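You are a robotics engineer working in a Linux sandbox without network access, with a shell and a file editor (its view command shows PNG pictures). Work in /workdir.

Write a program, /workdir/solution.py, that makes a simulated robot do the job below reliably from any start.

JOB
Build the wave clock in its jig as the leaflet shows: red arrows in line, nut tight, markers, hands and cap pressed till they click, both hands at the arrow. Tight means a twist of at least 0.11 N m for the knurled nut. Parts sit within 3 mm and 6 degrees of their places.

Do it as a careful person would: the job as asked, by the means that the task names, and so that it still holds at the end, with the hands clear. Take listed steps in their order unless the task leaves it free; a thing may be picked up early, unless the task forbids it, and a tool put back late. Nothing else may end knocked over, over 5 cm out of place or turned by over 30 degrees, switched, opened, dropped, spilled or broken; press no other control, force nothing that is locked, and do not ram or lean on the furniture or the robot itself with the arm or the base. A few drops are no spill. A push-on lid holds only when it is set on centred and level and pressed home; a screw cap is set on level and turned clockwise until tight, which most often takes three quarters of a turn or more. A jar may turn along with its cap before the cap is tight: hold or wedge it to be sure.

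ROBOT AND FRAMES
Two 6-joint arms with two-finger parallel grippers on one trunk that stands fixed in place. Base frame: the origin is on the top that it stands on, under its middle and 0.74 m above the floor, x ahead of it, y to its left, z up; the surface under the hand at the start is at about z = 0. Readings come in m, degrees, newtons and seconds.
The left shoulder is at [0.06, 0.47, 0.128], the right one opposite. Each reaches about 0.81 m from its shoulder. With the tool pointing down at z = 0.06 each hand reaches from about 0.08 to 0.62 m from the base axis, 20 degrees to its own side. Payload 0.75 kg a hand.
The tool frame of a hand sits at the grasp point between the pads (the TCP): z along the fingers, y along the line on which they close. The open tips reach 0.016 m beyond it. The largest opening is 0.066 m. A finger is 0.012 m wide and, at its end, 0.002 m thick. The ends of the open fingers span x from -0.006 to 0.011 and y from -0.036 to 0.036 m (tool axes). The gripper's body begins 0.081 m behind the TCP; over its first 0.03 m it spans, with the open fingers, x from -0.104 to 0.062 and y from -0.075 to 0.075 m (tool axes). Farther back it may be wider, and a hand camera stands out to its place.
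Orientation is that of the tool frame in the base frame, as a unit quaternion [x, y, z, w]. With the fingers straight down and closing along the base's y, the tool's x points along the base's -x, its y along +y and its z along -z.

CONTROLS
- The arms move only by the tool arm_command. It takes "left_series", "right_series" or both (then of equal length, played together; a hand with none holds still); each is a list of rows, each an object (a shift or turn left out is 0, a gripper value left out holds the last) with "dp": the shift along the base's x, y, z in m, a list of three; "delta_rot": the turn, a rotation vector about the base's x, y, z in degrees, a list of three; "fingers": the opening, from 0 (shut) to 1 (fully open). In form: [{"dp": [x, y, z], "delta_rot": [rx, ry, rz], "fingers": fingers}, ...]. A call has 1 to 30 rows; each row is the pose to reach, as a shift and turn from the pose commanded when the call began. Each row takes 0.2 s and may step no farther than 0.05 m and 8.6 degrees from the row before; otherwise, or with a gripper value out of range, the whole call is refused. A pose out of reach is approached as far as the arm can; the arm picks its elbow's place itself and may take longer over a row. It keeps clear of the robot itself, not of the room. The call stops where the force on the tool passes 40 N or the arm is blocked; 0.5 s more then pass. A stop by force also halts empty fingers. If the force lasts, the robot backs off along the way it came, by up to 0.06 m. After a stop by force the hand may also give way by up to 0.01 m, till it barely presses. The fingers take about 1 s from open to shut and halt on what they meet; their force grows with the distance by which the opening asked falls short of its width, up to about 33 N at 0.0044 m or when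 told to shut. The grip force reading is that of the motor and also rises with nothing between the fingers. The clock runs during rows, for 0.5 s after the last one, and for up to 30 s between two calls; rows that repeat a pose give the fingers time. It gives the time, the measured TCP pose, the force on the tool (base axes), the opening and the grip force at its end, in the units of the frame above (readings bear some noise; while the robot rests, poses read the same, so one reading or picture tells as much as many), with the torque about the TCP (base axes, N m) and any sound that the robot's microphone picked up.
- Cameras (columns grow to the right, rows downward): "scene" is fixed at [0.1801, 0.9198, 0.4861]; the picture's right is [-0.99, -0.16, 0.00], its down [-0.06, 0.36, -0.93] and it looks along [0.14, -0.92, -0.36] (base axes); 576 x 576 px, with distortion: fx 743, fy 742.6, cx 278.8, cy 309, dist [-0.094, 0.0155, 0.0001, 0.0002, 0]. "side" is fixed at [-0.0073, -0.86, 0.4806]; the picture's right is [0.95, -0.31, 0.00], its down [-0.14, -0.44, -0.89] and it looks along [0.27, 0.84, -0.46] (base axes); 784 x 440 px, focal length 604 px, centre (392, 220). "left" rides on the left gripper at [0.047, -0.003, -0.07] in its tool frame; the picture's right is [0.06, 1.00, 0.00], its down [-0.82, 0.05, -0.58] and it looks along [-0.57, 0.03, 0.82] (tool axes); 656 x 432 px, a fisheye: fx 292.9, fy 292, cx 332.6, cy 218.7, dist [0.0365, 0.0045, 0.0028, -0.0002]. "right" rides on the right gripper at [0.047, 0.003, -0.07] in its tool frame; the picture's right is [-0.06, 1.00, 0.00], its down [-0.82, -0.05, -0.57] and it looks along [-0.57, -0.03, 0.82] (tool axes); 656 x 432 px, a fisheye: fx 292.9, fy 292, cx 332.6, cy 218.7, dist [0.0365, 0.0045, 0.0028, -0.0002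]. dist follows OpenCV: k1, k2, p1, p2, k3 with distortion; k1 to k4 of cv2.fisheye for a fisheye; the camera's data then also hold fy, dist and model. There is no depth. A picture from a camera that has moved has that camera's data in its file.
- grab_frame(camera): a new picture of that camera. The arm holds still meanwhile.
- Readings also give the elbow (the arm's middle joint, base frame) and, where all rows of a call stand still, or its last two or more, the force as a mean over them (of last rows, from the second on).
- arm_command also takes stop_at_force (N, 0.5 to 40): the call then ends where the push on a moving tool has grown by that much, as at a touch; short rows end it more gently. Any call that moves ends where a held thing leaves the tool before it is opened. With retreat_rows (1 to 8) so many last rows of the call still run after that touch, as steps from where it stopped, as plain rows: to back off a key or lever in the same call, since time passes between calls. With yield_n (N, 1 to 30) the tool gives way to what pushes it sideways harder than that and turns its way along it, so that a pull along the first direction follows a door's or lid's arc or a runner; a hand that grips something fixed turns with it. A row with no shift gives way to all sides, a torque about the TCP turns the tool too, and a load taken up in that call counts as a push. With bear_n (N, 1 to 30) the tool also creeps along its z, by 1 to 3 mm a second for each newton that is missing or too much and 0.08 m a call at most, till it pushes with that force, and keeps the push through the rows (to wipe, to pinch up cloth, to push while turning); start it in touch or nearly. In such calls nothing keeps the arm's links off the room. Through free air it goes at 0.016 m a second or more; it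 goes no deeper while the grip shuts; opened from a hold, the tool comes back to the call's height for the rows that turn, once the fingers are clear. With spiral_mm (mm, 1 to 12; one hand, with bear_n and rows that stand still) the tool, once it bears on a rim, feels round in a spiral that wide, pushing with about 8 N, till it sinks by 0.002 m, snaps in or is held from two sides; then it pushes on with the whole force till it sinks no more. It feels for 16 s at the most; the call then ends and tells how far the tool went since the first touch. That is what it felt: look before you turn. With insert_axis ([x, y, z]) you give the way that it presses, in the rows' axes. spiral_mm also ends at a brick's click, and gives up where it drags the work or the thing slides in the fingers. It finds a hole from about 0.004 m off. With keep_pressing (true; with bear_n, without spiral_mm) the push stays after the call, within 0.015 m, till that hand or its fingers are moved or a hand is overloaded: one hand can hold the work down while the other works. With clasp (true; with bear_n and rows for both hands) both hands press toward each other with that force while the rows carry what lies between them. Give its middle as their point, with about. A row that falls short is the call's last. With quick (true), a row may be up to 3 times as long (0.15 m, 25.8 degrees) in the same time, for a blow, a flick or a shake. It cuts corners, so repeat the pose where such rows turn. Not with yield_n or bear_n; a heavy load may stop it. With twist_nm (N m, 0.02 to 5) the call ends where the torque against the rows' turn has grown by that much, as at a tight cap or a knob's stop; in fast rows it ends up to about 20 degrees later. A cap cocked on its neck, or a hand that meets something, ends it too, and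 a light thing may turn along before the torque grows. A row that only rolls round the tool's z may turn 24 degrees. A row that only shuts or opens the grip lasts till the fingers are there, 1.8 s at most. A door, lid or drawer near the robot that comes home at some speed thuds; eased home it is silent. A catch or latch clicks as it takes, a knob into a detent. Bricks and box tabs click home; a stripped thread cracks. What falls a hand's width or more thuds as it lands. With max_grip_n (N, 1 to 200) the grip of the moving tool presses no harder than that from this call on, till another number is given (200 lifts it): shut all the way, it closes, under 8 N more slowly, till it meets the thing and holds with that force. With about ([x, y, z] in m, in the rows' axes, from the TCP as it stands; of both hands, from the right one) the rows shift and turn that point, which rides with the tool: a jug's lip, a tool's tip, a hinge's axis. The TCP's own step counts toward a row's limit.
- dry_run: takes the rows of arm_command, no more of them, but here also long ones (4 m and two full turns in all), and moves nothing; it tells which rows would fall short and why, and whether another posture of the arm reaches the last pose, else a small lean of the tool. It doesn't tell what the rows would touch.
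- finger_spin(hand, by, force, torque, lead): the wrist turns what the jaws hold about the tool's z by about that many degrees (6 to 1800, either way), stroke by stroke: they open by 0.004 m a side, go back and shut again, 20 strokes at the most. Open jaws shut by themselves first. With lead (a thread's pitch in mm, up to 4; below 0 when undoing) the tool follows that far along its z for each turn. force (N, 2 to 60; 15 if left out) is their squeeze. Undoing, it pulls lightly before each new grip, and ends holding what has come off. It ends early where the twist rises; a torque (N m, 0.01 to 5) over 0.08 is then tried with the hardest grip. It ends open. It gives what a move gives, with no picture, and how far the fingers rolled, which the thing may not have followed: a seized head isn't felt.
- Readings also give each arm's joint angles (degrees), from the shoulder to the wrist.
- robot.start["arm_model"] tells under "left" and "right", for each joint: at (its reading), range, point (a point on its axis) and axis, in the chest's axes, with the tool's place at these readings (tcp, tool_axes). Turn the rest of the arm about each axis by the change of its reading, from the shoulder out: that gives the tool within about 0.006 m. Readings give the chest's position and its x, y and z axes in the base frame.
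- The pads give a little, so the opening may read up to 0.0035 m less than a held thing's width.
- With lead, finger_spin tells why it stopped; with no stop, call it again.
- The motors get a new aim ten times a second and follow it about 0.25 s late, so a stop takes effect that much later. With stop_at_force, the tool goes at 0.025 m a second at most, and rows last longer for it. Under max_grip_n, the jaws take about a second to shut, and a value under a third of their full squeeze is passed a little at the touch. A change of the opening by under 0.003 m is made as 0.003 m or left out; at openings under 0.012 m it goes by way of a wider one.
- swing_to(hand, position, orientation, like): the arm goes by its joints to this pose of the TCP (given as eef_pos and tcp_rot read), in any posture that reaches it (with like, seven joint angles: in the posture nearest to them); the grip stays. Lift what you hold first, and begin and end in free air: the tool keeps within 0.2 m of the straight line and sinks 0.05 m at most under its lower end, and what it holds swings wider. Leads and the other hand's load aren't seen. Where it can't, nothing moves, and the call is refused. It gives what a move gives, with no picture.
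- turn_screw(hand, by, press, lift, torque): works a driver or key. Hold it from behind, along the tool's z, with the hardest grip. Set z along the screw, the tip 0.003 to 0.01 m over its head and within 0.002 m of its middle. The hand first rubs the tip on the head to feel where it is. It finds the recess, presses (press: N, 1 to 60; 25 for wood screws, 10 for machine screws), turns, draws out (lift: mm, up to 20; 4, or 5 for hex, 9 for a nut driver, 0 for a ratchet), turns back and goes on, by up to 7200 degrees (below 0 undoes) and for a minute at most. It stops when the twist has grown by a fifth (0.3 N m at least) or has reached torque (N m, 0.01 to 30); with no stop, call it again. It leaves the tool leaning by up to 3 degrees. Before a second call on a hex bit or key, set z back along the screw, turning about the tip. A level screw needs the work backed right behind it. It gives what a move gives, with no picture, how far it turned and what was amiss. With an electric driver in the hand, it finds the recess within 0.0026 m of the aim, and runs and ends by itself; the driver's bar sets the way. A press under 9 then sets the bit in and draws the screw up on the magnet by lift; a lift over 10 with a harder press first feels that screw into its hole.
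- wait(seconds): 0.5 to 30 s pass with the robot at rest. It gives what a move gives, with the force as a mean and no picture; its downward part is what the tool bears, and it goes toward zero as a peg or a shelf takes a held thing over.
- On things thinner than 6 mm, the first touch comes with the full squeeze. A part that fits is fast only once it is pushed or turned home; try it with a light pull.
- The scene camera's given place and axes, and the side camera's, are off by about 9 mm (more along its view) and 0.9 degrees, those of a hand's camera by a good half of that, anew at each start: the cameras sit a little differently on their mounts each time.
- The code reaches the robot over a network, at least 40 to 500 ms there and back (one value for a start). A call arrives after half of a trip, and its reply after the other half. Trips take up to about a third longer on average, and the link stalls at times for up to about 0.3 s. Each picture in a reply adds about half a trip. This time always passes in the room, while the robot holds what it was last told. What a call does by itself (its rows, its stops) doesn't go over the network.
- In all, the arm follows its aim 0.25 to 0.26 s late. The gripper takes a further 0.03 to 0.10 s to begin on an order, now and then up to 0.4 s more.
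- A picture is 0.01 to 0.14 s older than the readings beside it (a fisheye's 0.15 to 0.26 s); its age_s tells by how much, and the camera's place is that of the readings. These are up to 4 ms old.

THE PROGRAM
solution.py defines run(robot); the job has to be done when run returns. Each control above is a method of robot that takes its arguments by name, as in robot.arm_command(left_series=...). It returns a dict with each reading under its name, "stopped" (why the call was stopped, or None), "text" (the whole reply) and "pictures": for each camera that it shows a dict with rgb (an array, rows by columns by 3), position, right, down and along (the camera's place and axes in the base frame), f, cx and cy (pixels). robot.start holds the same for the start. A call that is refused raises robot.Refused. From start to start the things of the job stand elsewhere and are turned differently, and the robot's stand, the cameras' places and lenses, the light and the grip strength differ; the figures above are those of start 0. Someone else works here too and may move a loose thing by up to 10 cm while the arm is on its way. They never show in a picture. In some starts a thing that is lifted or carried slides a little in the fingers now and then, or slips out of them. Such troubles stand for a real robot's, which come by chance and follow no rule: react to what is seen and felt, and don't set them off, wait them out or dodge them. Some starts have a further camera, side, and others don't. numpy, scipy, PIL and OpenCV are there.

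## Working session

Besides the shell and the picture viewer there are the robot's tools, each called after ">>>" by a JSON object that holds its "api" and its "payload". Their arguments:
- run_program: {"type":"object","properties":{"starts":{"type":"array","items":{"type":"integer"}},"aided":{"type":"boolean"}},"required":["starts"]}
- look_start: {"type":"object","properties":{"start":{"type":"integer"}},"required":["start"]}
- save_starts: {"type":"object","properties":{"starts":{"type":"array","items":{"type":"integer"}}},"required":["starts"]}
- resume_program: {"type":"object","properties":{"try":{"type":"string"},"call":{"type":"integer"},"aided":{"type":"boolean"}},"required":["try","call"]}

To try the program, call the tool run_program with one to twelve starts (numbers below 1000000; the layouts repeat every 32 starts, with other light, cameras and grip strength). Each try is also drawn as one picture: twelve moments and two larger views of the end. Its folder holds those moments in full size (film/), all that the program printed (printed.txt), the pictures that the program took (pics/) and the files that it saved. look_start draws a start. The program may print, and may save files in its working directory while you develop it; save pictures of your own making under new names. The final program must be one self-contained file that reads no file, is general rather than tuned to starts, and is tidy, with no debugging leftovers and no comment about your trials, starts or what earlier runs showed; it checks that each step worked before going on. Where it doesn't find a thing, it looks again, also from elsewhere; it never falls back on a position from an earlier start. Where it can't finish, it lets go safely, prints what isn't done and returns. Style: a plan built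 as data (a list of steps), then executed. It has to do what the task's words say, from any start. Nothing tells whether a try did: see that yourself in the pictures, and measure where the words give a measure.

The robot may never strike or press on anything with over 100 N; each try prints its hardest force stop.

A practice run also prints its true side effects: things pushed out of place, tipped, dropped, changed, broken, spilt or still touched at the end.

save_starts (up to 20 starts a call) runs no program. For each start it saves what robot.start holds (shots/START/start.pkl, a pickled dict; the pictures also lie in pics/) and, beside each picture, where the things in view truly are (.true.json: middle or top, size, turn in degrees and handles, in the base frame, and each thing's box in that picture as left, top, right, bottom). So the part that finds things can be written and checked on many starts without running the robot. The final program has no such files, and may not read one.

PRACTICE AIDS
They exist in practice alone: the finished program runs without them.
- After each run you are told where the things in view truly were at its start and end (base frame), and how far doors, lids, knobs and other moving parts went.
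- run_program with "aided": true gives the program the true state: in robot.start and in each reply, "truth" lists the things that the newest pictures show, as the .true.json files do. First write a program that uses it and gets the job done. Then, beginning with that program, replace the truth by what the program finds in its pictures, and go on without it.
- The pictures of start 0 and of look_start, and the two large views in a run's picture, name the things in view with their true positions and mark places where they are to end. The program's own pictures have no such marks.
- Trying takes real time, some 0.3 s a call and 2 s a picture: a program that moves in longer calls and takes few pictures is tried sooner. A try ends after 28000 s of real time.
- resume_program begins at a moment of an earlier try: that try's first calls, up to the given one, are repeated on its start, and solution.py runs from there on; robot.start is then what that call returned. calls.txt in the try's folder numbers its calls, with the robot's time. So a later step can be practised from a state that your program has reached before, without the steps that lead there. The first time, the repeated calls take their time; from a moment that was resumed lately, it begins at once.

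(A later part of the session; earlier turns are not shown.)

```bash
cd /workdir; mkdir -p tmp; python3 -c "
import json,pickle
from PIL import Image
for i in range(32):
    s=pickle.load(open(f'shots/{i}/start.pkl','rb'))
    names={}
    for c in s['pictures']:
        d=json.load(open(f'shots/{i}/pics/000_{c}.true.json'))
        for t in d['things']:
            names[(t['name'],tuple(t['centre']))]=t
        other=[k for k in d if k not in ('time_s','things')]
    print(i,list(s['pictures']),other, s['left_eef_pos'], s['right_eef_pos'],s['chest position'])
    print('    ',' '.join(f\"{t['name'].split()[0][:5]}{t['name'].split()[-1][:3]}({t['centre'][0]*1000:.0f},{t['centre'][1]*1000:.0f},{t['centre'][2]*1000:.0f};{t['yaw']:.0f}{'' if t['tilt']==0 else ' T'+str(t['tilt'])})\" for t in names.values()))
"
```

```text
0 ['scene', 'right', 'left', 'side'] [] [0.3972, 0.4692, 0.3008] [0.3569, -0.4243, 0.3062] [0.0001, 0.0001, 0.1279]
     clockmov(198,-398,27;38) pouredia(264,278,43;-101) rubbewas(438,-107,18;-97) brasswas(431,-167,17;-97) knurlnut(424,-226,19;-97) largemar(123,-128,8;-44) largemar(114,-76,8;-20) largemar(252,-210,14;-90) largemar(252,-250,14;-90) smallmar(275,30,14;-112) smallmar(245,-54,8;134) smallmar(292,-210,14;-90) smallmar(292,-250,14;-90) smallmar(339,0,14;25) smallmar(332,-170,14;-90) smallmar(332,-210,14;-90)
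1 ['scene', 'right', 'left', 'side'] [] [0.3966, 0.4708, 0.2628] [0.3325, -0.4301, 0.2684] [0.0, -0.0001, 0.1282]
     clockmov(328,-421,27;110) pouredia(346,338,43;-99) rubbewas(506,-157,18;-105) brasswas(490,-215,17;-105) knurlnut(475,-272,19;-105) largemar(218,-36,8;97) largemar(155,-118,8;-105) largemar(104,-207,8;88) largemar(65,-210,8;-158) smallmar(391,-152,8;-68) smallmar(292,-170,14;-90) smallmar(292,-210,14;-90) smallmar(287,-352,8;-19) smallmar(324,-95,6;-2 T91) smallmar(461,-47,8;10) smallmar(332,-210,14;-90)
2 ['scene', 'right', 'left', 'side'] [] [0.3964, 0.4704, 0.2517] [0.3746, -0.4692, 0.2575] [0.0, -0.0, 0.128]
     clockmov(246,-394,27;149) pouredia(294,398,43;-117) rubbewas(372,-121,18;-94) brasswas(368,-181,17;-94) knurlnut(364,-241,19;-94) largemar(149,-30,8;157) largemar(152,-130,14;-97) largemar(147,-170,14;-97) largemar(142,-209,14;-97) smallmar(145,83,8;-9) smallmar(197,-96,14;-94) smallmar(187,-174,14;-97) smallmar(182,-214,14;-97) smallmar(305,51,14;47) smallmar(366,-45,8;-56) smallmar(226,-179,14;-97)
3 ['scene', 'right', 'left', 'side'] [] [0.3965, 0.4695, 0.2654] [0.4062, -0.4313, 0.271] [-0.0001, -0.0, 0.1279]
     clockmov(150,-280,27;168) pouredia(315,283,43;-134) rubbewas(401,-156,18;-90) brasswas(401,-216,17;-90) knurlnut(401,-276,19;-90) largemar(226,-69,8;33) largemar(107,-5,8;-82) largemar(76,-178,8;-141) largemar(252,-250,14;-90) smallmar(207,35,8;12) smallmar(292,-170,14;-90) smallmar(292,-210,14;-90) smallmar(292,-250,14;-90) smallmar(280,-89,8;-31) smallmar(332,-170,14;-90) smallmar(332,-210,14;-90)
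4 ['scene', 'right', 'left', 'side'] [] [0.3947, 0.4693, 0.2033] [0.3471, -0.3959, 0.3292] [0.0002, -0.0, 0.1279]
     clockmov(288,-407,27;-147) pouredia(288,282,43;-117) rubbewas(473,-167,18;-62) brasswas(501,-220,17;-62) knurlnut(529,-273,19;-62) largemar(244,-66,8;-68) largemar(312,-174,14;-87) largemar(287,-216,8;-51 T44) largemar(251,-135,8;177) smallmar(223,6,8;115) smallmar(338,-97,6;-176 T91) smallmar(354,-212,14;-87) smallmar(356,-252,14;-87) smallmar(390,-130,14;-87) smallmar(392,-170,14;-87) smallmar(394,-210,14;-87)
5 ['scene', 'right', 'left', 'side'] [] [0.3964, 0.4713, 0.284] [0.3309, -0.4221, 0.288] [-0.0001, -0.0001, 0.128]
     clockmov(240,-382,27;56) pouredia(284,268,43;-98) rubbewas(453,-184,18;-90) brasswas(453,-244,17;-90) knurlnut(453,-304,19;-90) largemar(129,-116,8;-116) largemar(271,-178,14;-91) largemar(270,-218,14;-91) largemar(269,-258,14;-91) smallmar(199,-72,8;59) smallmar(223,-27,8;116) smallmar(310,-219,14;-91) smallmar(309,-259,14;-91) smallmar(349,1,14;149) smallmar(351,-180,14;-91) smallmar(350,-220,14;-91)
6 ['scene', 'right', 'left', 'side'] [] [0.289, -0.0008, 0.2268] [0.2968, -0.3998, 0.2722] [-0.0002, -0.0002, 0.1281]
     clockmov(287,-346,27;-15) pouredia(279,329,43;-115) rubbewas(410,-145,18;-90) brasswas(410,-205,17;-90) knurlnut(410,-265,19;-90) largemar(163,-83,8;75) largemar(252,-170,14;-90) largemar(102,-148,8;-138) largemar(166,-303,8;-93) smallmar(384,-87,8;-11) smallmar(292,-170,14;-90) smallmar(292,-210,14;-90) smallmar(292,-250,14;-90) smallmar(370,-133,6;96 T91) smallmar(332,-170,14;-90) smallmar(332,-210,14;-90)
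7 ['scene', 'right', 'left', 'side'] [] [0.3963, 0.4693, 0.2513] [0.3836, -0.4197, 0.2575] [0.0, -0.0001, 0.1281]
     clockmov(312,-411,27;35) pouredia(262,298,43;-95) rubbewas(407,-141,18;-88) brasswas(408,-201,17;-88) knurlnut(410,-261,19;-88) largemar(95,-17,8;-29) largemar(252,-170,14;-90) largemar(210,-120,8;-91) largemar(136,-248,8;-51) smallmar(292,-130,14;-90) smallmar(292,-170,14;-90) smallmar(292,-210,14;-90) smallmar(277,-317,8;-36) smallmar(394,-67,8;31) smallmar(332,-170,14;-90) smallmar(332,-210,14;-90)
8 ['scene', 'right', 'left', 'side'] [] [0.3953, 0.4697, 0.2036] [0.2955, -0.3669, 0.3274] [-0.0, 0.0, 0.1278]
     clockmov(648,-284,27;-136) pouredia(253,246,43;-93) rubbewas(410,-145,18;-90) brasswas(410,-205,17;-90) knurlnut(410,-265,19;-90) largemar(200,50,8;-69) largemar(252,-170,14;-90) largemar(189,-218,8;-24) largemar(97,-259,8;-131) smallmar(292,-130,14;-90) smallmar(292,-170,14;-90) smallmar(292,-210,14;-90) smallmar(292,-250,14;-90) smallmar(237,-90,8;27) smallmar(332,-170,14;-90) smallmar(332,-210,14;-90)
9 ['scene', 'right', 'left', 'side'] [] [0.3954, 0.4699, 0.2035] [0.3005, -0.3458, 0.3508] [0.0002, -0.0002, 0.1279]
     clockmov(232,-349,27;-53) pouredia(280,289,43;-106) rubbewas(331,-125,18;-93) brasswas(328,-185,17;-93) knurlnut(325,-244,19;-93) largemar(94,-94,8;155) largemar(112,-13,8;-27) largemar(58,-242,8;-75) largemar(99,-179,8;-120) smallmar(199,-133,14;-85) smallmar(202,-172,14;-85) smallmar(206,-212,14;-85) smallmar(209,-252,14;-85) smallmar(239,-129,14;-85) smallmar(242,-169,14;-85) smallmar(246,-209,14;-85)
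10 ['scene', 'right', 'left', 'side'] [] [0.2887, -0.0006, 0.2272] [0.3471, -0.4526, 0.3116] [0.0, 0.0, 0.128]
     clockmov(276,-440,27;-171) pouredia(302,242,43;-93) rubbewas(393,-171,18;-97) brasswas(385,-230,17;-97) knurlnut(377,-290,19;-97) largemar(95,-24,8;-171) largemar(142,-75,8;-44) largemar(217,-303,14;-91) largemar(77,-220,8;-59) smallmar(258,-224,14;-91) smallmar(244,-145,8;48) smallmar(257,-304,14;-91) smallmar(256,-344,14;-91) smallmar(436,-66,8;-128) smallmar(298,-265,14;-91) smallmar(297,-305,14;-91)
11 ['scene', 'right', 'left', 'side'] [] [0.397, 0.4707, 0.2642] [0.2873, -0.3821, 0.2694] [0.0001, 0.0, 0.1279]
     clockmov(231,-407,27;-62) pouredia(271,347,43;-101) rubbewas(369,-98,18;-90) brasswas(369,-158,17;-90) knurlnut(368,-218,19;-90) largemar(170,-23,8;-47) largemar(66,-124,8;82) largemar(202,-160,14;-90) largemar(127,-90,8;-27) smallmar(242,-80,14;-90) smallmar(242,-120,14;-90) smallmar(242,-160,14;-90) smallmar(101,-126,8;109) smallmar(218,-16,8;82) smallmar(409,-32,8;138) smallmar(282,-160,14;-90)
12 ['scene', 'right', 'left', 'side'] [] [0.3954, 0.4705, 0.2034] [0.2854, -0.3064, 0.3526] [-0.0003, 0.0001, 0.1279]
     clockmov(249,-315,27;20) pouredia(305,400,43;-106) rubbewas(368,-98,18;-90) brasswas(367,-158,17;-90) knurlnut(367,-218,19;-90) largemar(134,19,8;58) largemar(202,-120,14;-90) largemar(53,-92,8;-91) largemar(202,-200,14;-90) smallmar(171,28,8;164) smallmar(242,-120,14;-90) smallmar(242,-160,14;-90) smallmar(242,-200,14;-90) smallmar(213,-37,8;-114) smallmar(406,-10,8;130) smallmar(282,-160,14;-90)
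13 ['scene', 'right', 'left', 'side'] [] [0.395, 0.4697, 0.2031] [0.3436, -0.46, 0.3421] [0.0, 0.0, 0.1281]
     clockmov(246,-304,27;165) pouredia(282,318,43;-92) rubbewas(373,-123,18;-75) brasswas(389,-181,17;-75) knurlnut(404,-239,19;-75) largemar(123,-68,8;-94) largemar(174,-115,8;107 T43) largemar(85,-96,8;-126) largemar(7,-165,8;129) smallmar(242,-80,14;-90) smallmar(242,-120,14;-90) smallmar(242,-160,14;-90) smallmar(242,-200,14;-90) smallmar(263,-41,8;-109) smallmar(282,-120,14;-90) smallmar(282,-160,14;-90)
14 ['scene', 'right', 'left', 'side'] [] [0.3969, 0.4694, 0.3018] [0.3125, -0.4127, 0.3085] [0.0001, 0.0, 0.128]
     clockmov(112,-289,27;28) pouredia(348,346,43;-129) rubbewas(425,-162,18;-83) brasswas(432,-222,17;-83) knurlnut(440,-281,19;-83) largemar(178,-15,8;127) largemar(111,-149,8;-62) largemar(252,-210,14;-90) largemar(193,-244,8;62) smallmar(292,-130,14;-90) smallmar(237,-35,8;136) smallmar(292,-210,14;-90) smallmar(292,-250,14;-90) smallmar(303,69,14;-174) smallmar(332,-170,14;-90) smallmar(332,-210,14;-90)
15 ['scene', 'right', 'left', 'side'] [] [0.3948, 0.4711, 0.203] [0.2822, -0.3095, 0.3348] [0.0001, -0.0001, 0.128]
     clockmov(99,-228,27;-115) pouredia(306,408,43;-132) rubbewas(395,-126,18;-92) brasswas(393,-186,17;-92) knurlnut(391,-246,19;-92) largemar(132,77,8;-88) largemar(98,38,8;-114) largemar(177,-143,8;3 T43) largemar(171,-181,8;93 T43) smallmar(247,130,14;73) smallmar(180,10,8;-129) smallmar(243,-163,14;-101) smallmar(235,-202,14;-101) smallmar(297,-92,14;-101) smallmar(290,-131,14;-101) smallmar(282,-171,14;-101)
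16 ['scene', 'right', 'left', 'side'] [] [0.3952, 0.4695, 0.2035] [0.307, -0.4487, 0.3392] [-0.0001, 0.0001, 0.128]
     clockmov(255,-351,27;-162) pouredia(320,358,43;-113) rubbewas(381,-68,18;-85) brasswas(386,-128,17;-85) knurlnut(392,-188,19;-85) largemar(112,8,8;-25) largemar(144,-82,8;90) largemar(24,-80,8;21) largemar(75,-163,8;78) smallmar(146,62,8;-177) smallmar(248,-123,14;-93) smallmar(246,-163,14;-93) smallmar(145,-208,8;170) smallmar(249,-30,6;173 T91) smallmar(288,-125,14;-93) smallmar(286,-165,14;-93)
17 ['scene', 'right', 'left', 'side'] [] [0.3954, 0.4715, 0.2033] [0.3315, -0.342, 0.3159] [-0.0001, -0.0, 0.1279]
     clockmov(117,-201,27;-147) pouredia(305,325,43;-134) rubbewas(401,-144,18;-92) brasswas(399,-204,17;-92) knurlnut(398,-264,19;-92) largemar(129,-37,8;-22) largemar(225,-162,8;14 T44) largemar(252,-210,14;-90) largemar(331,-347,8;136) smallmar(214,-59,8;46) smallmar(292,-170,14;-90) smallmar(292,-210,14;-90) smallmar(292,-250,14;-90) smallmar(332,-130,14;-90) smallmar(332,-170,14;-90) smallmar(332,-210,14;-90)
18 ['scene', 'right', 'left', 'side'] [] [0.3963, 0.4695, 0.2599] [0.2439, -0.3793, 0.2651] [-0.0001, 0.0, 0.128]
     clockmov(32,-208,27;-91) pouredia(331,401,43;-107) rubbewas(354,-111,18;-89) brasswas(356,-171,17;-89) knurlnut(357,-231,19;-89) largemar(101,-18,8;41 T44) largemar(114,-85,14;-88) largemar(116,-125,14;-88) largemar(261,-220,8;-38) smallmar(152,-43,14;-88) smallmar(154,-83,14;-88) smallmar(156,-123,14;-88) smallmar(196,-308,8;147) smallmar(246,-89,8;107) smallmar(194,-82,14;-88) smallmar(196,-122,14;-88)
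19 ['scene', 'right', 'left', 'side'] [] [0.3949, 0.4695, 0.203] [0.3181, -0.4591, 0.3145] [0.0, 0.0001, 0.1279]
     clockmov(107,-285,27;15) pouredia(265,336,43;-105) rubbewas(360,-95,18;-90) brasswas(360,-155,17;-90) knurlnut(360,-215,19;-90) largemar(140,0,8;6) largemar(145,-71,8;-95) largemar(103,-152,8;-80) largemar(281,-296,8;-24) smallmar(242,-80,14;-90) smallmar(242,-120,14;-90) smallmar(242,-160,14;-90) smallmar(242,-200,14;-90) smallmar(327,-68,8;-134 T180) smallmar(282,-120,14;-90) smallmar(282,-160,14;-90)
20 ['scene', 'right', 'left', 'side'] [] [0.3965, 0.4692, 0.294] [0.3146, -0.4622, 0.2986] [0.0001, -0.0, 0.1279]
     clockmov(50,-126,27;-105) pouredia(353,325,43;-144) rubbewas(430,-163,18;-93) brasswas(428,-223,17;-93) knurlnut(425,-283,19;-93) largemar(242,-117,8;44 T45) largemar(133,-49,8;-20) largemar(263,-224,14;-89) largemar(263,-264,14;-89) smallmar(302,-144,14;-89) smallmar(302,-184,14;-89) smallmar(303,-224,14;-89) smallmar(303,-264,14;-89) smallmar(455,-46,8;6) smallmar(342,-183,14;-89) smallmar(343,-223,14;-89)
21 ['scene', 'right', 'left', 'side'] [] [0.3971, 0.4707, 0.307] [0.2831, -0.3084, 0.3131] [0.0003, -0.0001, 0.128]
     clockmov(515,-426,27;108) pouredia(261,246,43;-94) rubbewas(456,-115,18;-99) brasswas(447,-175,17;-99) knurlnut(437,-234,19;-99) largemar(139,1,8;88) largemar(163,-58,8;36) largemar(177,-146,8;-180) largemar(255,-277,8;-15 T44) smallmar(281,-87,8;101) smallmar(292,-170,14;-90) smallmar(292,-210,14;-90) smallmar(292,-250,14;-90) smallmar(375,-79,6;-117 T91) smallmar(332,-170,14;-90) smallmar(332,-210,14;-90)
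22 ['scene', 'right', 'left', 'side'] [] [0.3953, 0.4696, 0.2033] [0.3952, -0.4694, 0.2035] [-0.0002, 0.0001, 0.1278]
     clockmov(259,-284,27;-115) pouredia(254,354,43;-86) rubbewas(445,-127,18;-98) brasswas(437,-187,17;-98) knurlnut(429,-246,19;-98) largemar(185,76,8;169) largemar(251,-27,8;42) largemar(136,-124,8;-9) largemar(175,-86,8;-88) smallmar(292,-80,14;-90) smallmar(212,-22,8;24) smallmar(292,-160,14;-90) smallmar(148,-158,8;162) smallmar(385,-73,6;91 T91) smallmar(441,-29,8;-158) smallmar(332,-160,14;-90)
23 ['scene', 'right', 'left', 'side'] [] [0.3955, 0.4695, 0.2038] [0.2877, -0.3911, 0.3459] [-0.0001, 0.0001, 0.128]
     clockmov(111,-291,27;-138) pouredia(309,303,43;-113) rubbewas(409,-142,18;-90) brasswas(409,-202,17;-90) knurlnut(409,-262,19;-90) largemar(198,-69,8;51) largemar(144,-134,8;-27) largemar(98,-86,8;129) largemar(271,-332,8;-61) smallmar(292,-130,14;-90) smallmar(292,-170,14;-90) smallmar(292,-210,14;-90) smallmar(224,-227,8;86) smallmar(427,23,14;-88) smallmar(267,-60,8;169) smallmar(332,-210,14;-90)
24 ['scene', 'right', 'left', 'side'] [] [0.3951, 0.4709, 0.203] [0.2737, -0.3159, 0.3557] [0.0001, -0.0001, 0.1281]
     clockmov(213,-362,27;69) pouredia(138,236,43;-89) rubbewas(333,-126,18;-93) brasswas(330,-186,17;-93) knurlnut(326,-246,19;-93) largemar(83,-37,8;29) largemar(94,-260,8;22) largemar(0,-97,8;-94) largemar(3,-265,8;-150) smallmar(229,-94,6;-121 T91) smallmar(215,-184,14;-92) smallmar(213,-224,14;-92) smallmar(212,-264,14;-92) smallmar(256,-146,14;-92) smallmar(255,-186,14;-92) smallmar(253,-226,14;-92)
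25 ['scene', 'right', 'left', 'side'] [] [0.3962, 0.4697, 0.2577] [0.3036, -0.3606, 0.2643] [0.0001, 0.0001, 0.1279]
     clockmov(224,-340,27;-74) pouredia(226,225,43;-131) rubbewas(492,-153,18;-102) brasswas(479,-212,17;-102) knurlnut(467,-271,19;-102) largemar(239,-78,8;125) largemar(155,-74,8;-118) largemar(206,-218,8;-98) largemar(129,-211,8;-12) smallmar(227,-17,8;122) smallmar(292,-170,14;-90) smallmar(292,-210,14;-90) smallmar(391,-302,8;-76) smallmar(366,-122,8;107) smallmar(332,-170,14;-90) smallmar(332,-210,14;-90)
26 ['scene', 'right', 'left', 'side'] [] [0.3965, 0.4707, 0.2657] [0.3378, -0.4688, 0.2706] [-0.0002, -0.0, 0.1281]
     clockmov(296,-384,27;-137) pouredia(383,282,43;-101) rubbewas(418,-131,18;-91) brasswas(418,-191,17;-91) knurlnut(417,-251,19;-91) largemar(194,18,8;159) largemar(242,-63,8;124) largemar(129,-209,8;-123) largemar(132,-145,8;-74) smallmar(364,-88,8;14) smallmar(292,-170,14;-90) smallmar(292,-210,14;-90) smallmar(292,-250,14;-90) smallmar(332,-130,14;-90) smallmar(332,-170,14;-90) smallmar(332,-210,14;-90)
27 ['scene', 'right', 'left', 'side'] [] [0.3965, 0.4693, 0.2764] [0.323, -0.4311, 0.283] [0.0001, 0.0001, 0.128]
     clockmov(213,-434,27;109) pouredia(348,311,43;-137) rubbewas(411,-169,18;-88) brasswas(413,-229,17;-88) knurlnut(414,-289,19;-88) largemar(229,-104,8;130) largemar(252,-220,14;-90) largemar(149,-251,8;-9) largemar(128,-206,8;20) smallmar(292,-180,14;-90) smallmar(292,-220,14;-90) smallmar(292,-260,14;-90) smallmar(292,-300,14;-90) smallmar(430,-92,8;-56) smallmar(332,-220,14;-90) smallmar(360,-276,8;-151)
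28 ['scene', 'right', 'left', 'side'] [] [0.3966, 0.4708, 0.2751] [0.3579, -0.3771, 0.2803] [0.0001, -0.0002, 0.1281]
     clockmov(306,-412,27;58) pouredia(154,251,43;-122) rubbewas(411,-143,18;-82) brasswas(419,-203,17;-82) knurlnut(427,-262,19;-82) largemar(149,-64,8;-65) largemar(32,-79,8;33) largemar(141,-225,8;-110 T43) largemar(159,-281,14;-101) smallmar(333,30,14;70) smallmar(123,-21,8;-53) smallmar(206,-250,14;-101) smallmar(199,-289,14;-101) smallmar(303,-114,8;105) smallmar(297,-213,6;77 T91) smallmar(245,-257,14;-101)
29 ['scene', 'right', 'left', 'side'] [] [0.3968, 0.471, 0.3081] [0.3216, -0.3396, 0.3136] [0.0, 0.0001, 0.128]
     clockmov(319,-347,27;-7) pouredia(347,269,43;-112) rubbewas(410,-145,18;-90) brasswas(410,-205,17;-90) knurlnut(410,-265,19;-90) largemar(207,-46,8;50) largemar(96,-99,8;-36) largemar(252,-210,14;-90) largemar(158,-100,8;-172) smallmar(275,58,14;-136) smallmar(292,-170,14;-90) smallmar(292,-210,14;-90) smallmar(292,-250,14;-90) smallmar(249,-60,8;109) smallmar(343,-88,6;-176 T91) smallmar(332,-210,14;-90)
30 ['scene', 'right', 'left', 'side'] [] [0.395, 0.4694, 0.203] [0.2665, -0.3852, 0.357] [-0.0001, 0.0, 0.1277]
     clockmov(237,-394,27;160) pouredia(301,228,43;-93) rubbewas(333,-180,18;-85) brasswas(339,-240,17;-85) knurlnut(344,-300,19;-85) largemar(124,-69,8;-107) largemar(44,-243,8;-166) largemar(-21,-200,8;-169) largemar(103,-258,8;152) smallmar(192,-180,14;-90) smallmar(192,-220,14;-90) smallmar(192,-260,14;-90) smallmar(192,-300,14;-90) smallmar(232,-180,14;-90) smallmar(232,-220,14;-90) smallmar(232,-260,14;-90)
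31 ['scene', 'right', 'left', 'side'] [] [0.3966, 0.4696, 0.2894] [0.3008, -0.3927, 0.2959] [0.0, 0.0, 0.1279]
     clockmov(268,-362,27;175) pouredia(294,302,43;-131) rubbewas(410,-145,18;-90) brasswas(410,-205,17;-90) knurlnut(410,-265,19;-90) largemar(275,-73,8;76) largemar(252,-170,14;-90) largemar(176,-170,8;-37) largemar(129,-249,8;112) smallmar(292,-130,14;-90) smallmar(292,-170,14;-90) smallmar(292,-210,14;-90) smallmar(292,-250,14;-90) smallmar(335,-80,8;-102) smallmar(364,-171,8;-17) smallmar(332,-210,14;-90)
```

```bash
cd /workdir; python3 -c "
import json,pickle
from PIL import Image
s=pickle.load(open(f'shots/0/start.pkl','rb'))
im=Image.fromarray(s['pictures']['side']['rgb']).crop((280,40,760,440)).resize((1440,1200),Image.LANCZOS); im.save('tmp/a.png')
"
```

```text
(no output)
```

View /workdir/tmp/a.png

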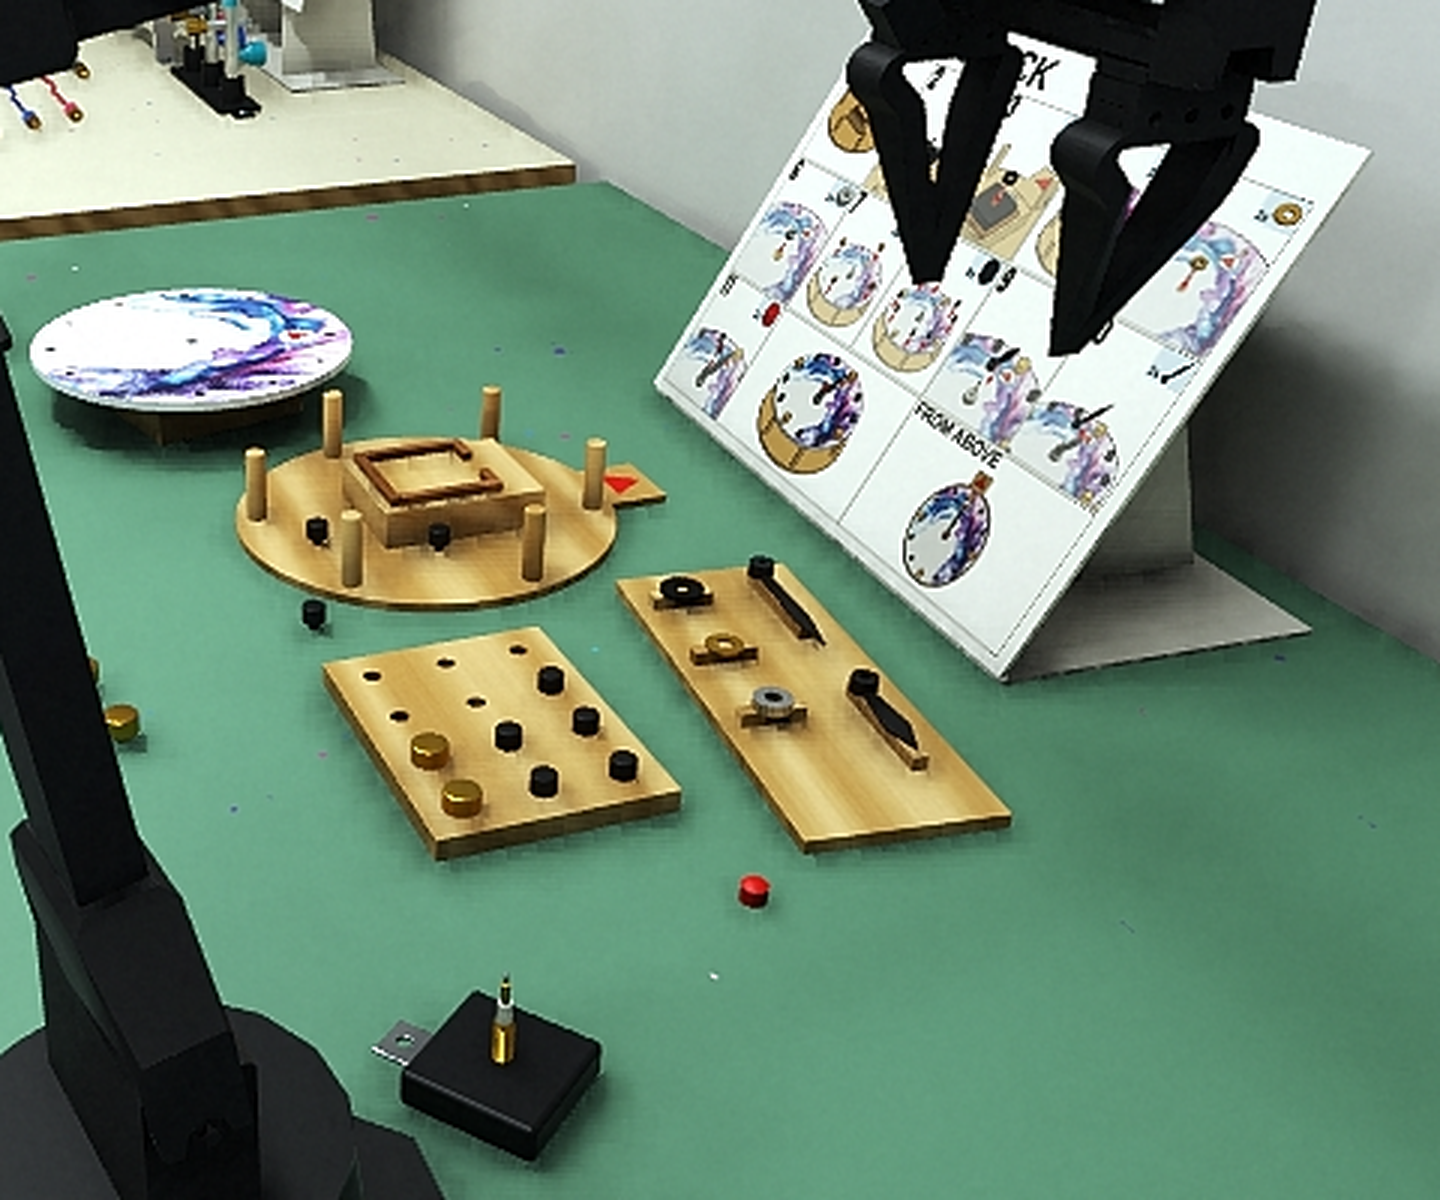

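```bash
cd /workdir; python3 -c "
import json,pickle
from PIL import Image, ImageDraw
for k in range(2):
    W=Image.new('RGB',(784*2,440*3))
    for j,i in enumerate([[1,4,6,8,13,15],[18,19,21,24,28,30]][k]):
        s=pickle.load(open(f'shots/{i}/start.pkl','rb'))
        im=Image.fromarray(s['pictures']['side']['rgb']); ImageDraw.Draw(im).text((5,5),str(i),fill=(255,0,0))
        W.paste(im,((j%2)*784,(j//2)*440))
    W.save(f'tmp/m{k}.png')
"
```

```text
(no output)
```

View /workdir/tmp/m0.png

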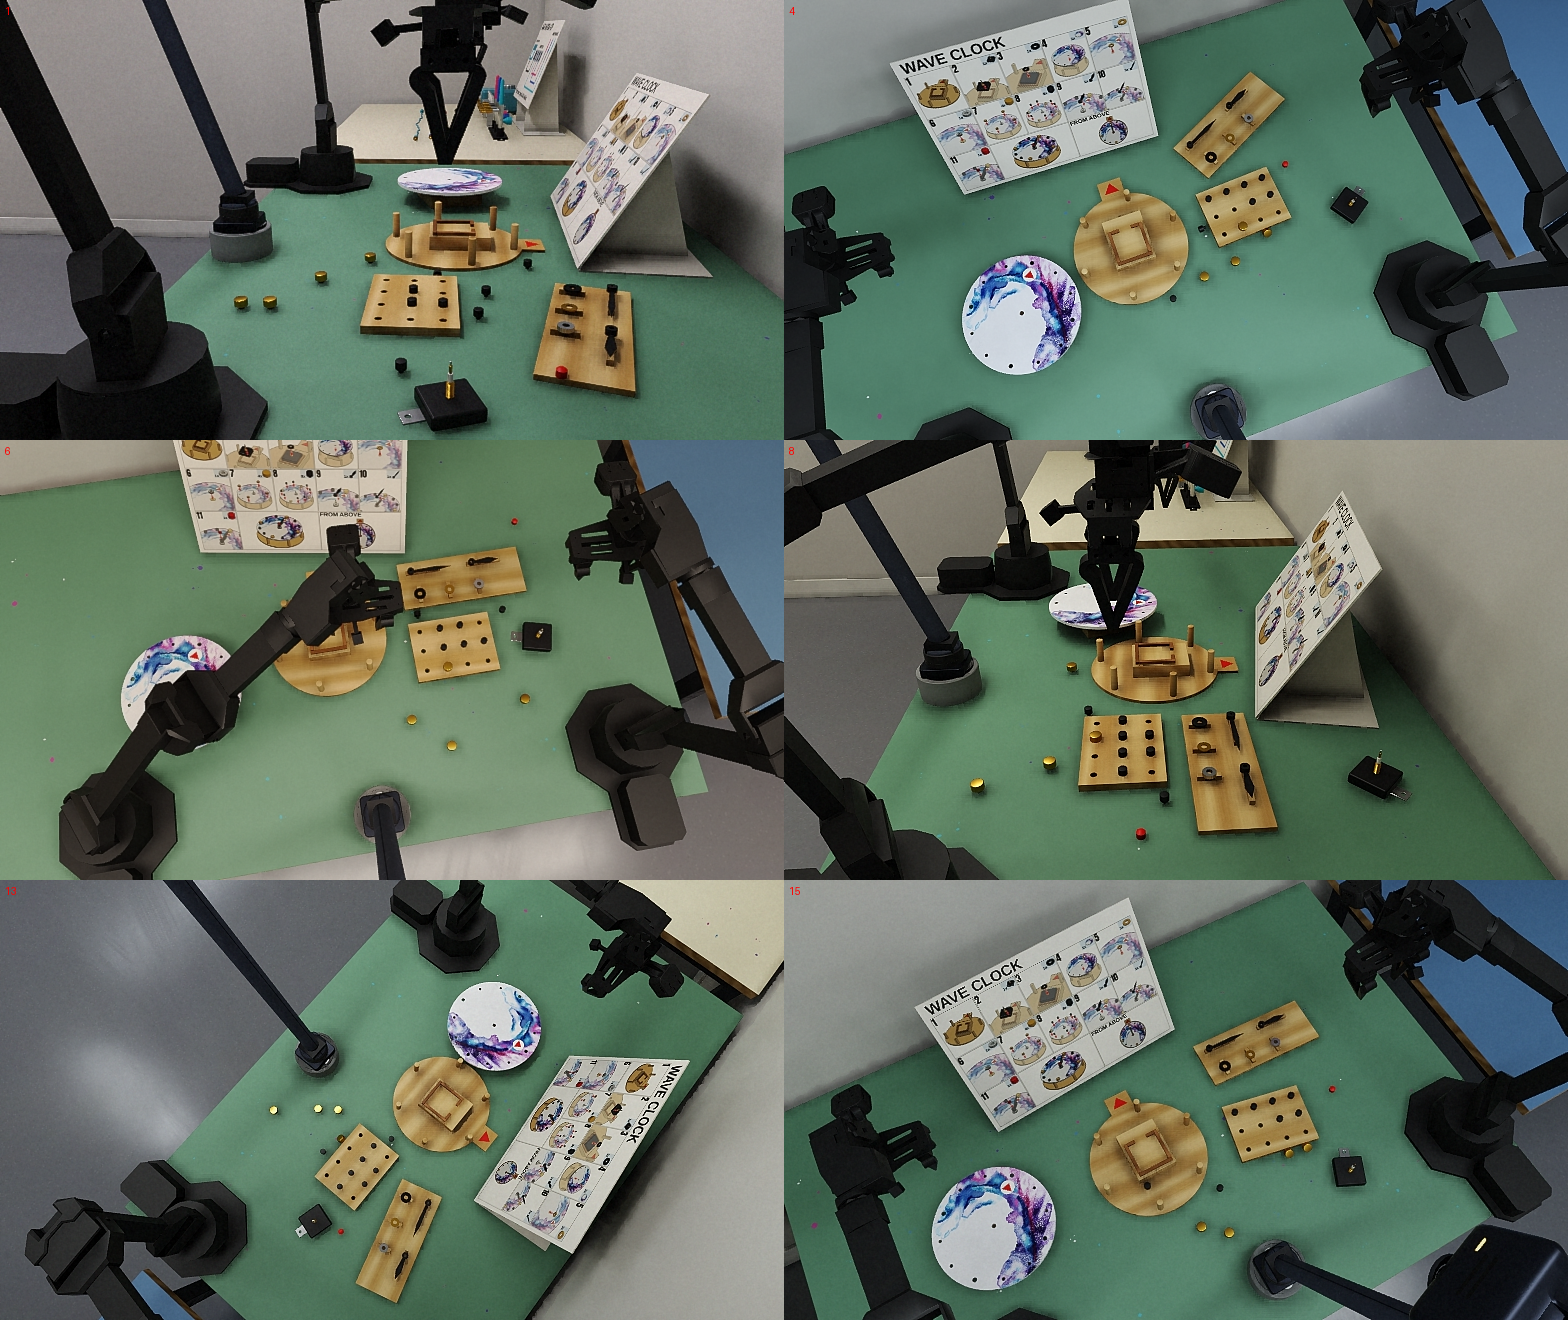

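View /workdir/tmp/m1.png

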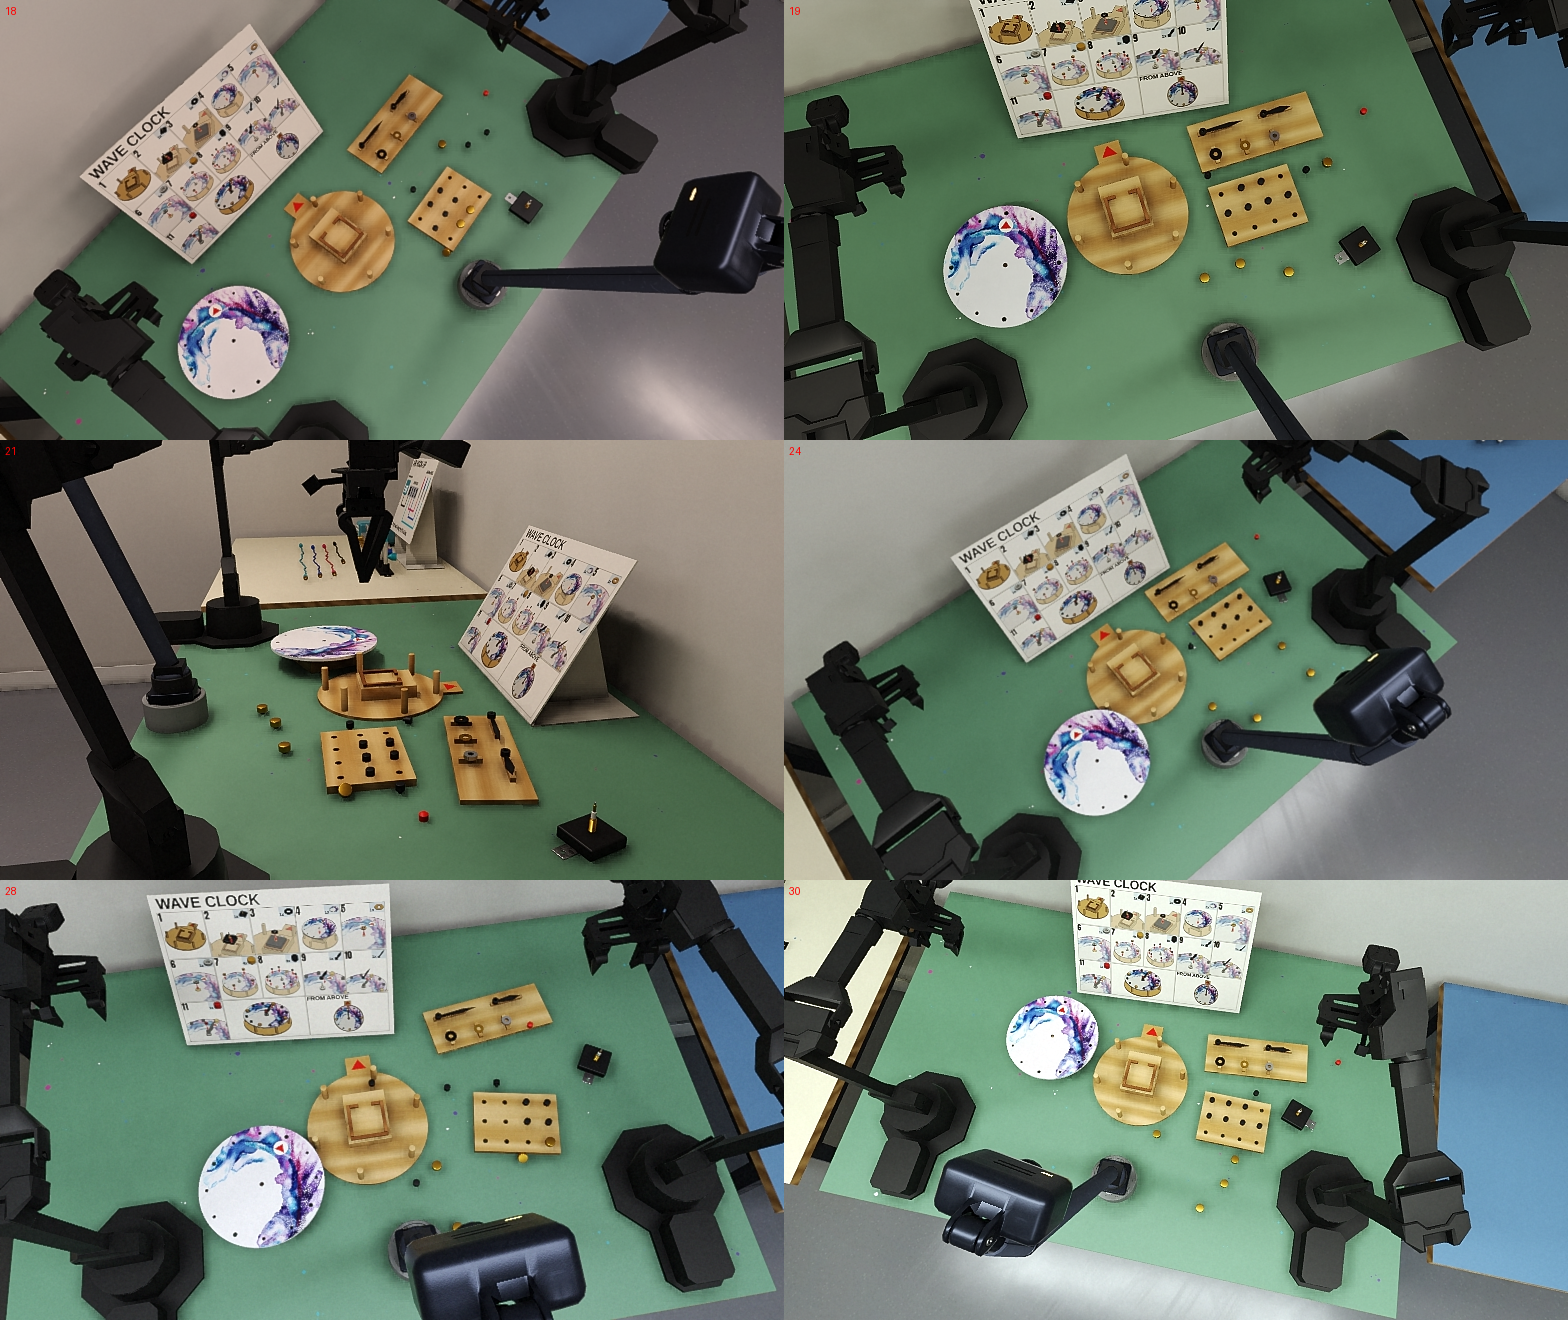

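```bash
cd /workdir; python3 -c "
import json,pickle
import numpy as np
from PIL import Image, ImageDraw
np.set_printoptions(precision=3,suppress=True)
for i in range(32):
    s=pickle.load(open(f'shots/{i}/start.pkl','rb'))
    p=s['pictures']
    print(i,'scene',p['scene']['position'],p['scene']['rgb'].shape[:2],round(p['scene']['f']),p['scene'].get('model'),'side',p['side']['position'],p['side']['rgb'].shape[:2],round(p['side']['f']),'hand',p['right']['rgb'].shape[:2],p['right']['f'],p['right'].get('model'), s['arm_model']['right']['point'][0])
W=Image.new('RGB',(4*400,3*400))
for j,i in enumerate([1,2,3,4,5,6,7,8,9,10,11,12]):
    s=pickle.load(open(f'shots/{i}/start.pkl','rb'))
    im=Image.fromarray(s['pictures']['scene']['rgb']); im.thumbnail((400,400)); ImageDraw.Draw(im).text((5,5),str(i),fill=(255,0,0))
    W.paste(im,((j%4)*400,(j//4)*400))
W.save(f'tmp/m0.png')
"
```

```text
0 scene [0.18  0.92  0.486] (576, 576) 743 radial side [-0.007 -0.86   0.481] (440, 784) 604 hand (432, 656) 292.9 fisheye [0.06, -0.47, -0.048]
1 scene [0.008 1.281 0.397] (576, 576) 663 radial side [ 0.325 -0.926  0.356] (440, 784) 604 hand (432, 656) 292.9 fisheye [0.06, -0.47, -0.048]
2 scene [-0.435 -0.479  0.723] (576, 576) 647 radial side [0.013 0.07  1.149] (440, 784) 604 hand (432, 656) 292.9 fisheye [0.06, -0.47, -0.048]
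3 scene [-0.355 -0.609  0.531] (576, 576) 743 radial side [ 0.262 -0.87   0.444] (440, 784) 593 hand (432, 656) 292.9 fisheye [0.06, -0.47, -0.048]
4 scene [ 0.013 -0.811  0.53 ] (576, 576) 734 radial side [0.068 0.06  1.091] (440, 784) 558 hand (432, 656) 292.9 fisheye [0.06, -0.47, -0.048]
5 scene [ 0.111 -0.899  0.378] (576, 576) 588 radial side [-0.071 -0.     1.08 ] (440, 784) 597 hand (432, 656) 292.9 fisheye [0.06, -0.47, -0.048]
6 scene [-0.431  1.123  0.577] (576, 576) 743 radial side [-0.055  0.     1.128] (440, 784) 604 hand (432, 656) 292.9 fisheye [0.06, -0.47, -0.048]
7 scene [-0.7    0.932  0.486] (576, 576) 602 radial side [0.048 0.115 1.157] (440, 784) 604 hand (432, 656) 292.9 fisheye [0.06, -0.47, -0.048]
8 scene [-0.363 -0.643  0.59 ] (576, 576) 743 radial side [ 0.315 -0.9    0.566] (440, 784) 604 hand (432, 656) 292.9 fisheye [0.06, -0.47, -0.048]
9 scene [-0.264 -0.408  0.959] (576, 576) 657 radial side [-0.108  0.249  1.112] (440, 784) 604 hand (432, 656) 292.9 fisheye [0.06, -0.47, -0.048]
10 scene [ 0.049 -0.914  0.46 ] (576, 576) 499 radial side [-0.156  0.038  1.023] (440, 784) 557 hand (432, 656) 292.9 fisheye [0.06, -0.47, -0.048]
11 scene [-0.455 -0.624  0.551] (576, 576) 718 radial side [0.015 0.243 1.108] (440, 784) 502 hand (432, 656) 292.9 fisheye [0.06, -0.47, -0.048]
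12 scene [ 0.149 -0.822  0.41 ] (576, 576) 651 radial side [0.057 0.084 1.114] (440, 784) 604 hand (432, 656) 292.9 fisheye [0.06, -0.47, -0.048]
13 scene [-0.184  0.205  1.465] (576, 576) 701 radial side [ 0.351 -0.143  1.128] (440, 784) 482 hand (432, 656) 292.9 fisheye [0.06, -0.47, -0.048]
14 scene [ 0.066 -0.831  0.474] (576, 576) 452 radial side [0.035 0.086 1.105] (440, 784) 486 hand (432, 656) 292.9 fisheye [0.06, -0.47, -0.048]
15 scene [-0.343 -0.647  0.446] (576, 576) 685 radial side [-0.046  0.224  1.126] (440, 784) 604 hand (432, 656) 292.9 fisheye [0.06, -0.47, -0.048]
16 scene [ 0.352 -0.897  0.347] (576, 576) 556 radial side [-0.113  0.06   1.1  ] (440, 784) 604 hand (432, 656) 292.9 fisheye [0.06, -0.47, -0.048]
17 scene [-0.134 -1.164  0.692] (576, 576) 743 radial side [-0.103 -0.006  1.116] (440, 784) 495 hand (432, 656) 292.9 fisheye [0.06, -0.47, -0.048]
18 scene [-0.442 -0.625  0.49 ] (576, 576) 648 radial side [0.024 0.278 1.114] (440, 784) 525 hand (432, 656) 292.9 fisheye [0.06, -0.47, -0.048]
19 scene [0.078 0.917 0.44 ] (576, 576) 743 radial side [0.001 0.102 1.117] (440, 784) 604 hand (432, 656) 292.9 fisheye [0.06, -0.47, -0.048]
20 scene [-0.302 -1.123  0.697] (576, 576) 687 radial side [-0.087  0.248  1.098] (440, 784) 604 hand (432, 656) 292.9 fisheye [0.06, -0.47, -0.048]
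21 scene [-0.324  0.73   0.497] (576, 576) 501 radial side [ 0.201 -0.96   0.434] (440, 784) 604 hand (432, 656) 292.9 fisheye [0.06, -0.47, -0.048]
22 scene [ 0.318 -0.922  0.34 ] (576, 576) 577 radial side [-0.021  0.112  1.089] (440, 784) 554 hand (432, 656) 292.9 fisheye [0.06, -0.47, -0.048]
23 scene [-0.196 -0.281  1.412] (576, 576) 711 radial side [-0.121  0.222  1.09 ] (440, 784) 604 hand (432, 656) 292.9 fisheye [0.06, -0.47, -0.048]
24 scene [-0.485 -0.51   0.797] (576, 576) 598 radial side [-0.119  0.239  1.134] (440, 784) 522 hand (432, 656) 292.9 fisheye [0.06, -0.47, -0.048]
25 scene [ 0.229 -0.866  0.579] (576, 576) 714 radial side [-0.157  0.1    1.079] (440, 784) 590 hand (432, 656) 292.9 fisheye [0.06, -0.47, -0.048]
26 scene [ 0.051 -0.921  0.354] (576, 576) 546 radial side [-0.15  -0.033  1.066] (440, 784) 527 hand (432, 656) 292.9 fisheye [0.06, -0.47, -0.048]
27 scene [0.152 0.928 0.358] (576, 576) 665 radial side [ 0.64  -0.817  0.433] (440, 784) 558 hand (432, 656) 292.9 fisheye [0.06, -0.47, -0.048]
28 scene [ 0.292 -0.819  0.645] (576, 576) 571 radial side [-0.166  0.075  1.061] (440, 784) 596 hand (432, 656) 292.9 fisheye [0.06, -0.47, -0.048]
29 scene [ 0.101 -0.801  0.523] (576, 576) 652 radial side [0.06  0.216 1.071] (440, 784) 509 hand (432, 656) 292.9 fisheye [0.06, -0.47, -0.048]
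30 scene [-0.566  1.469  0.791] (576, 576) 743 radial side [-0.146 -0.158  1.127] (440, 784) 490 hand (432, 656) 292.9 fisheye [0.06, -0.47, -0.048]
31 scene [ 0.576 -0.845  0.472] (576, 576) 544 radial side [-0.035 -0.034  1.154] (440, 784) 551 hand (432, 656) 292.9 fisheye [0.06, -0.47, -0.048]
```

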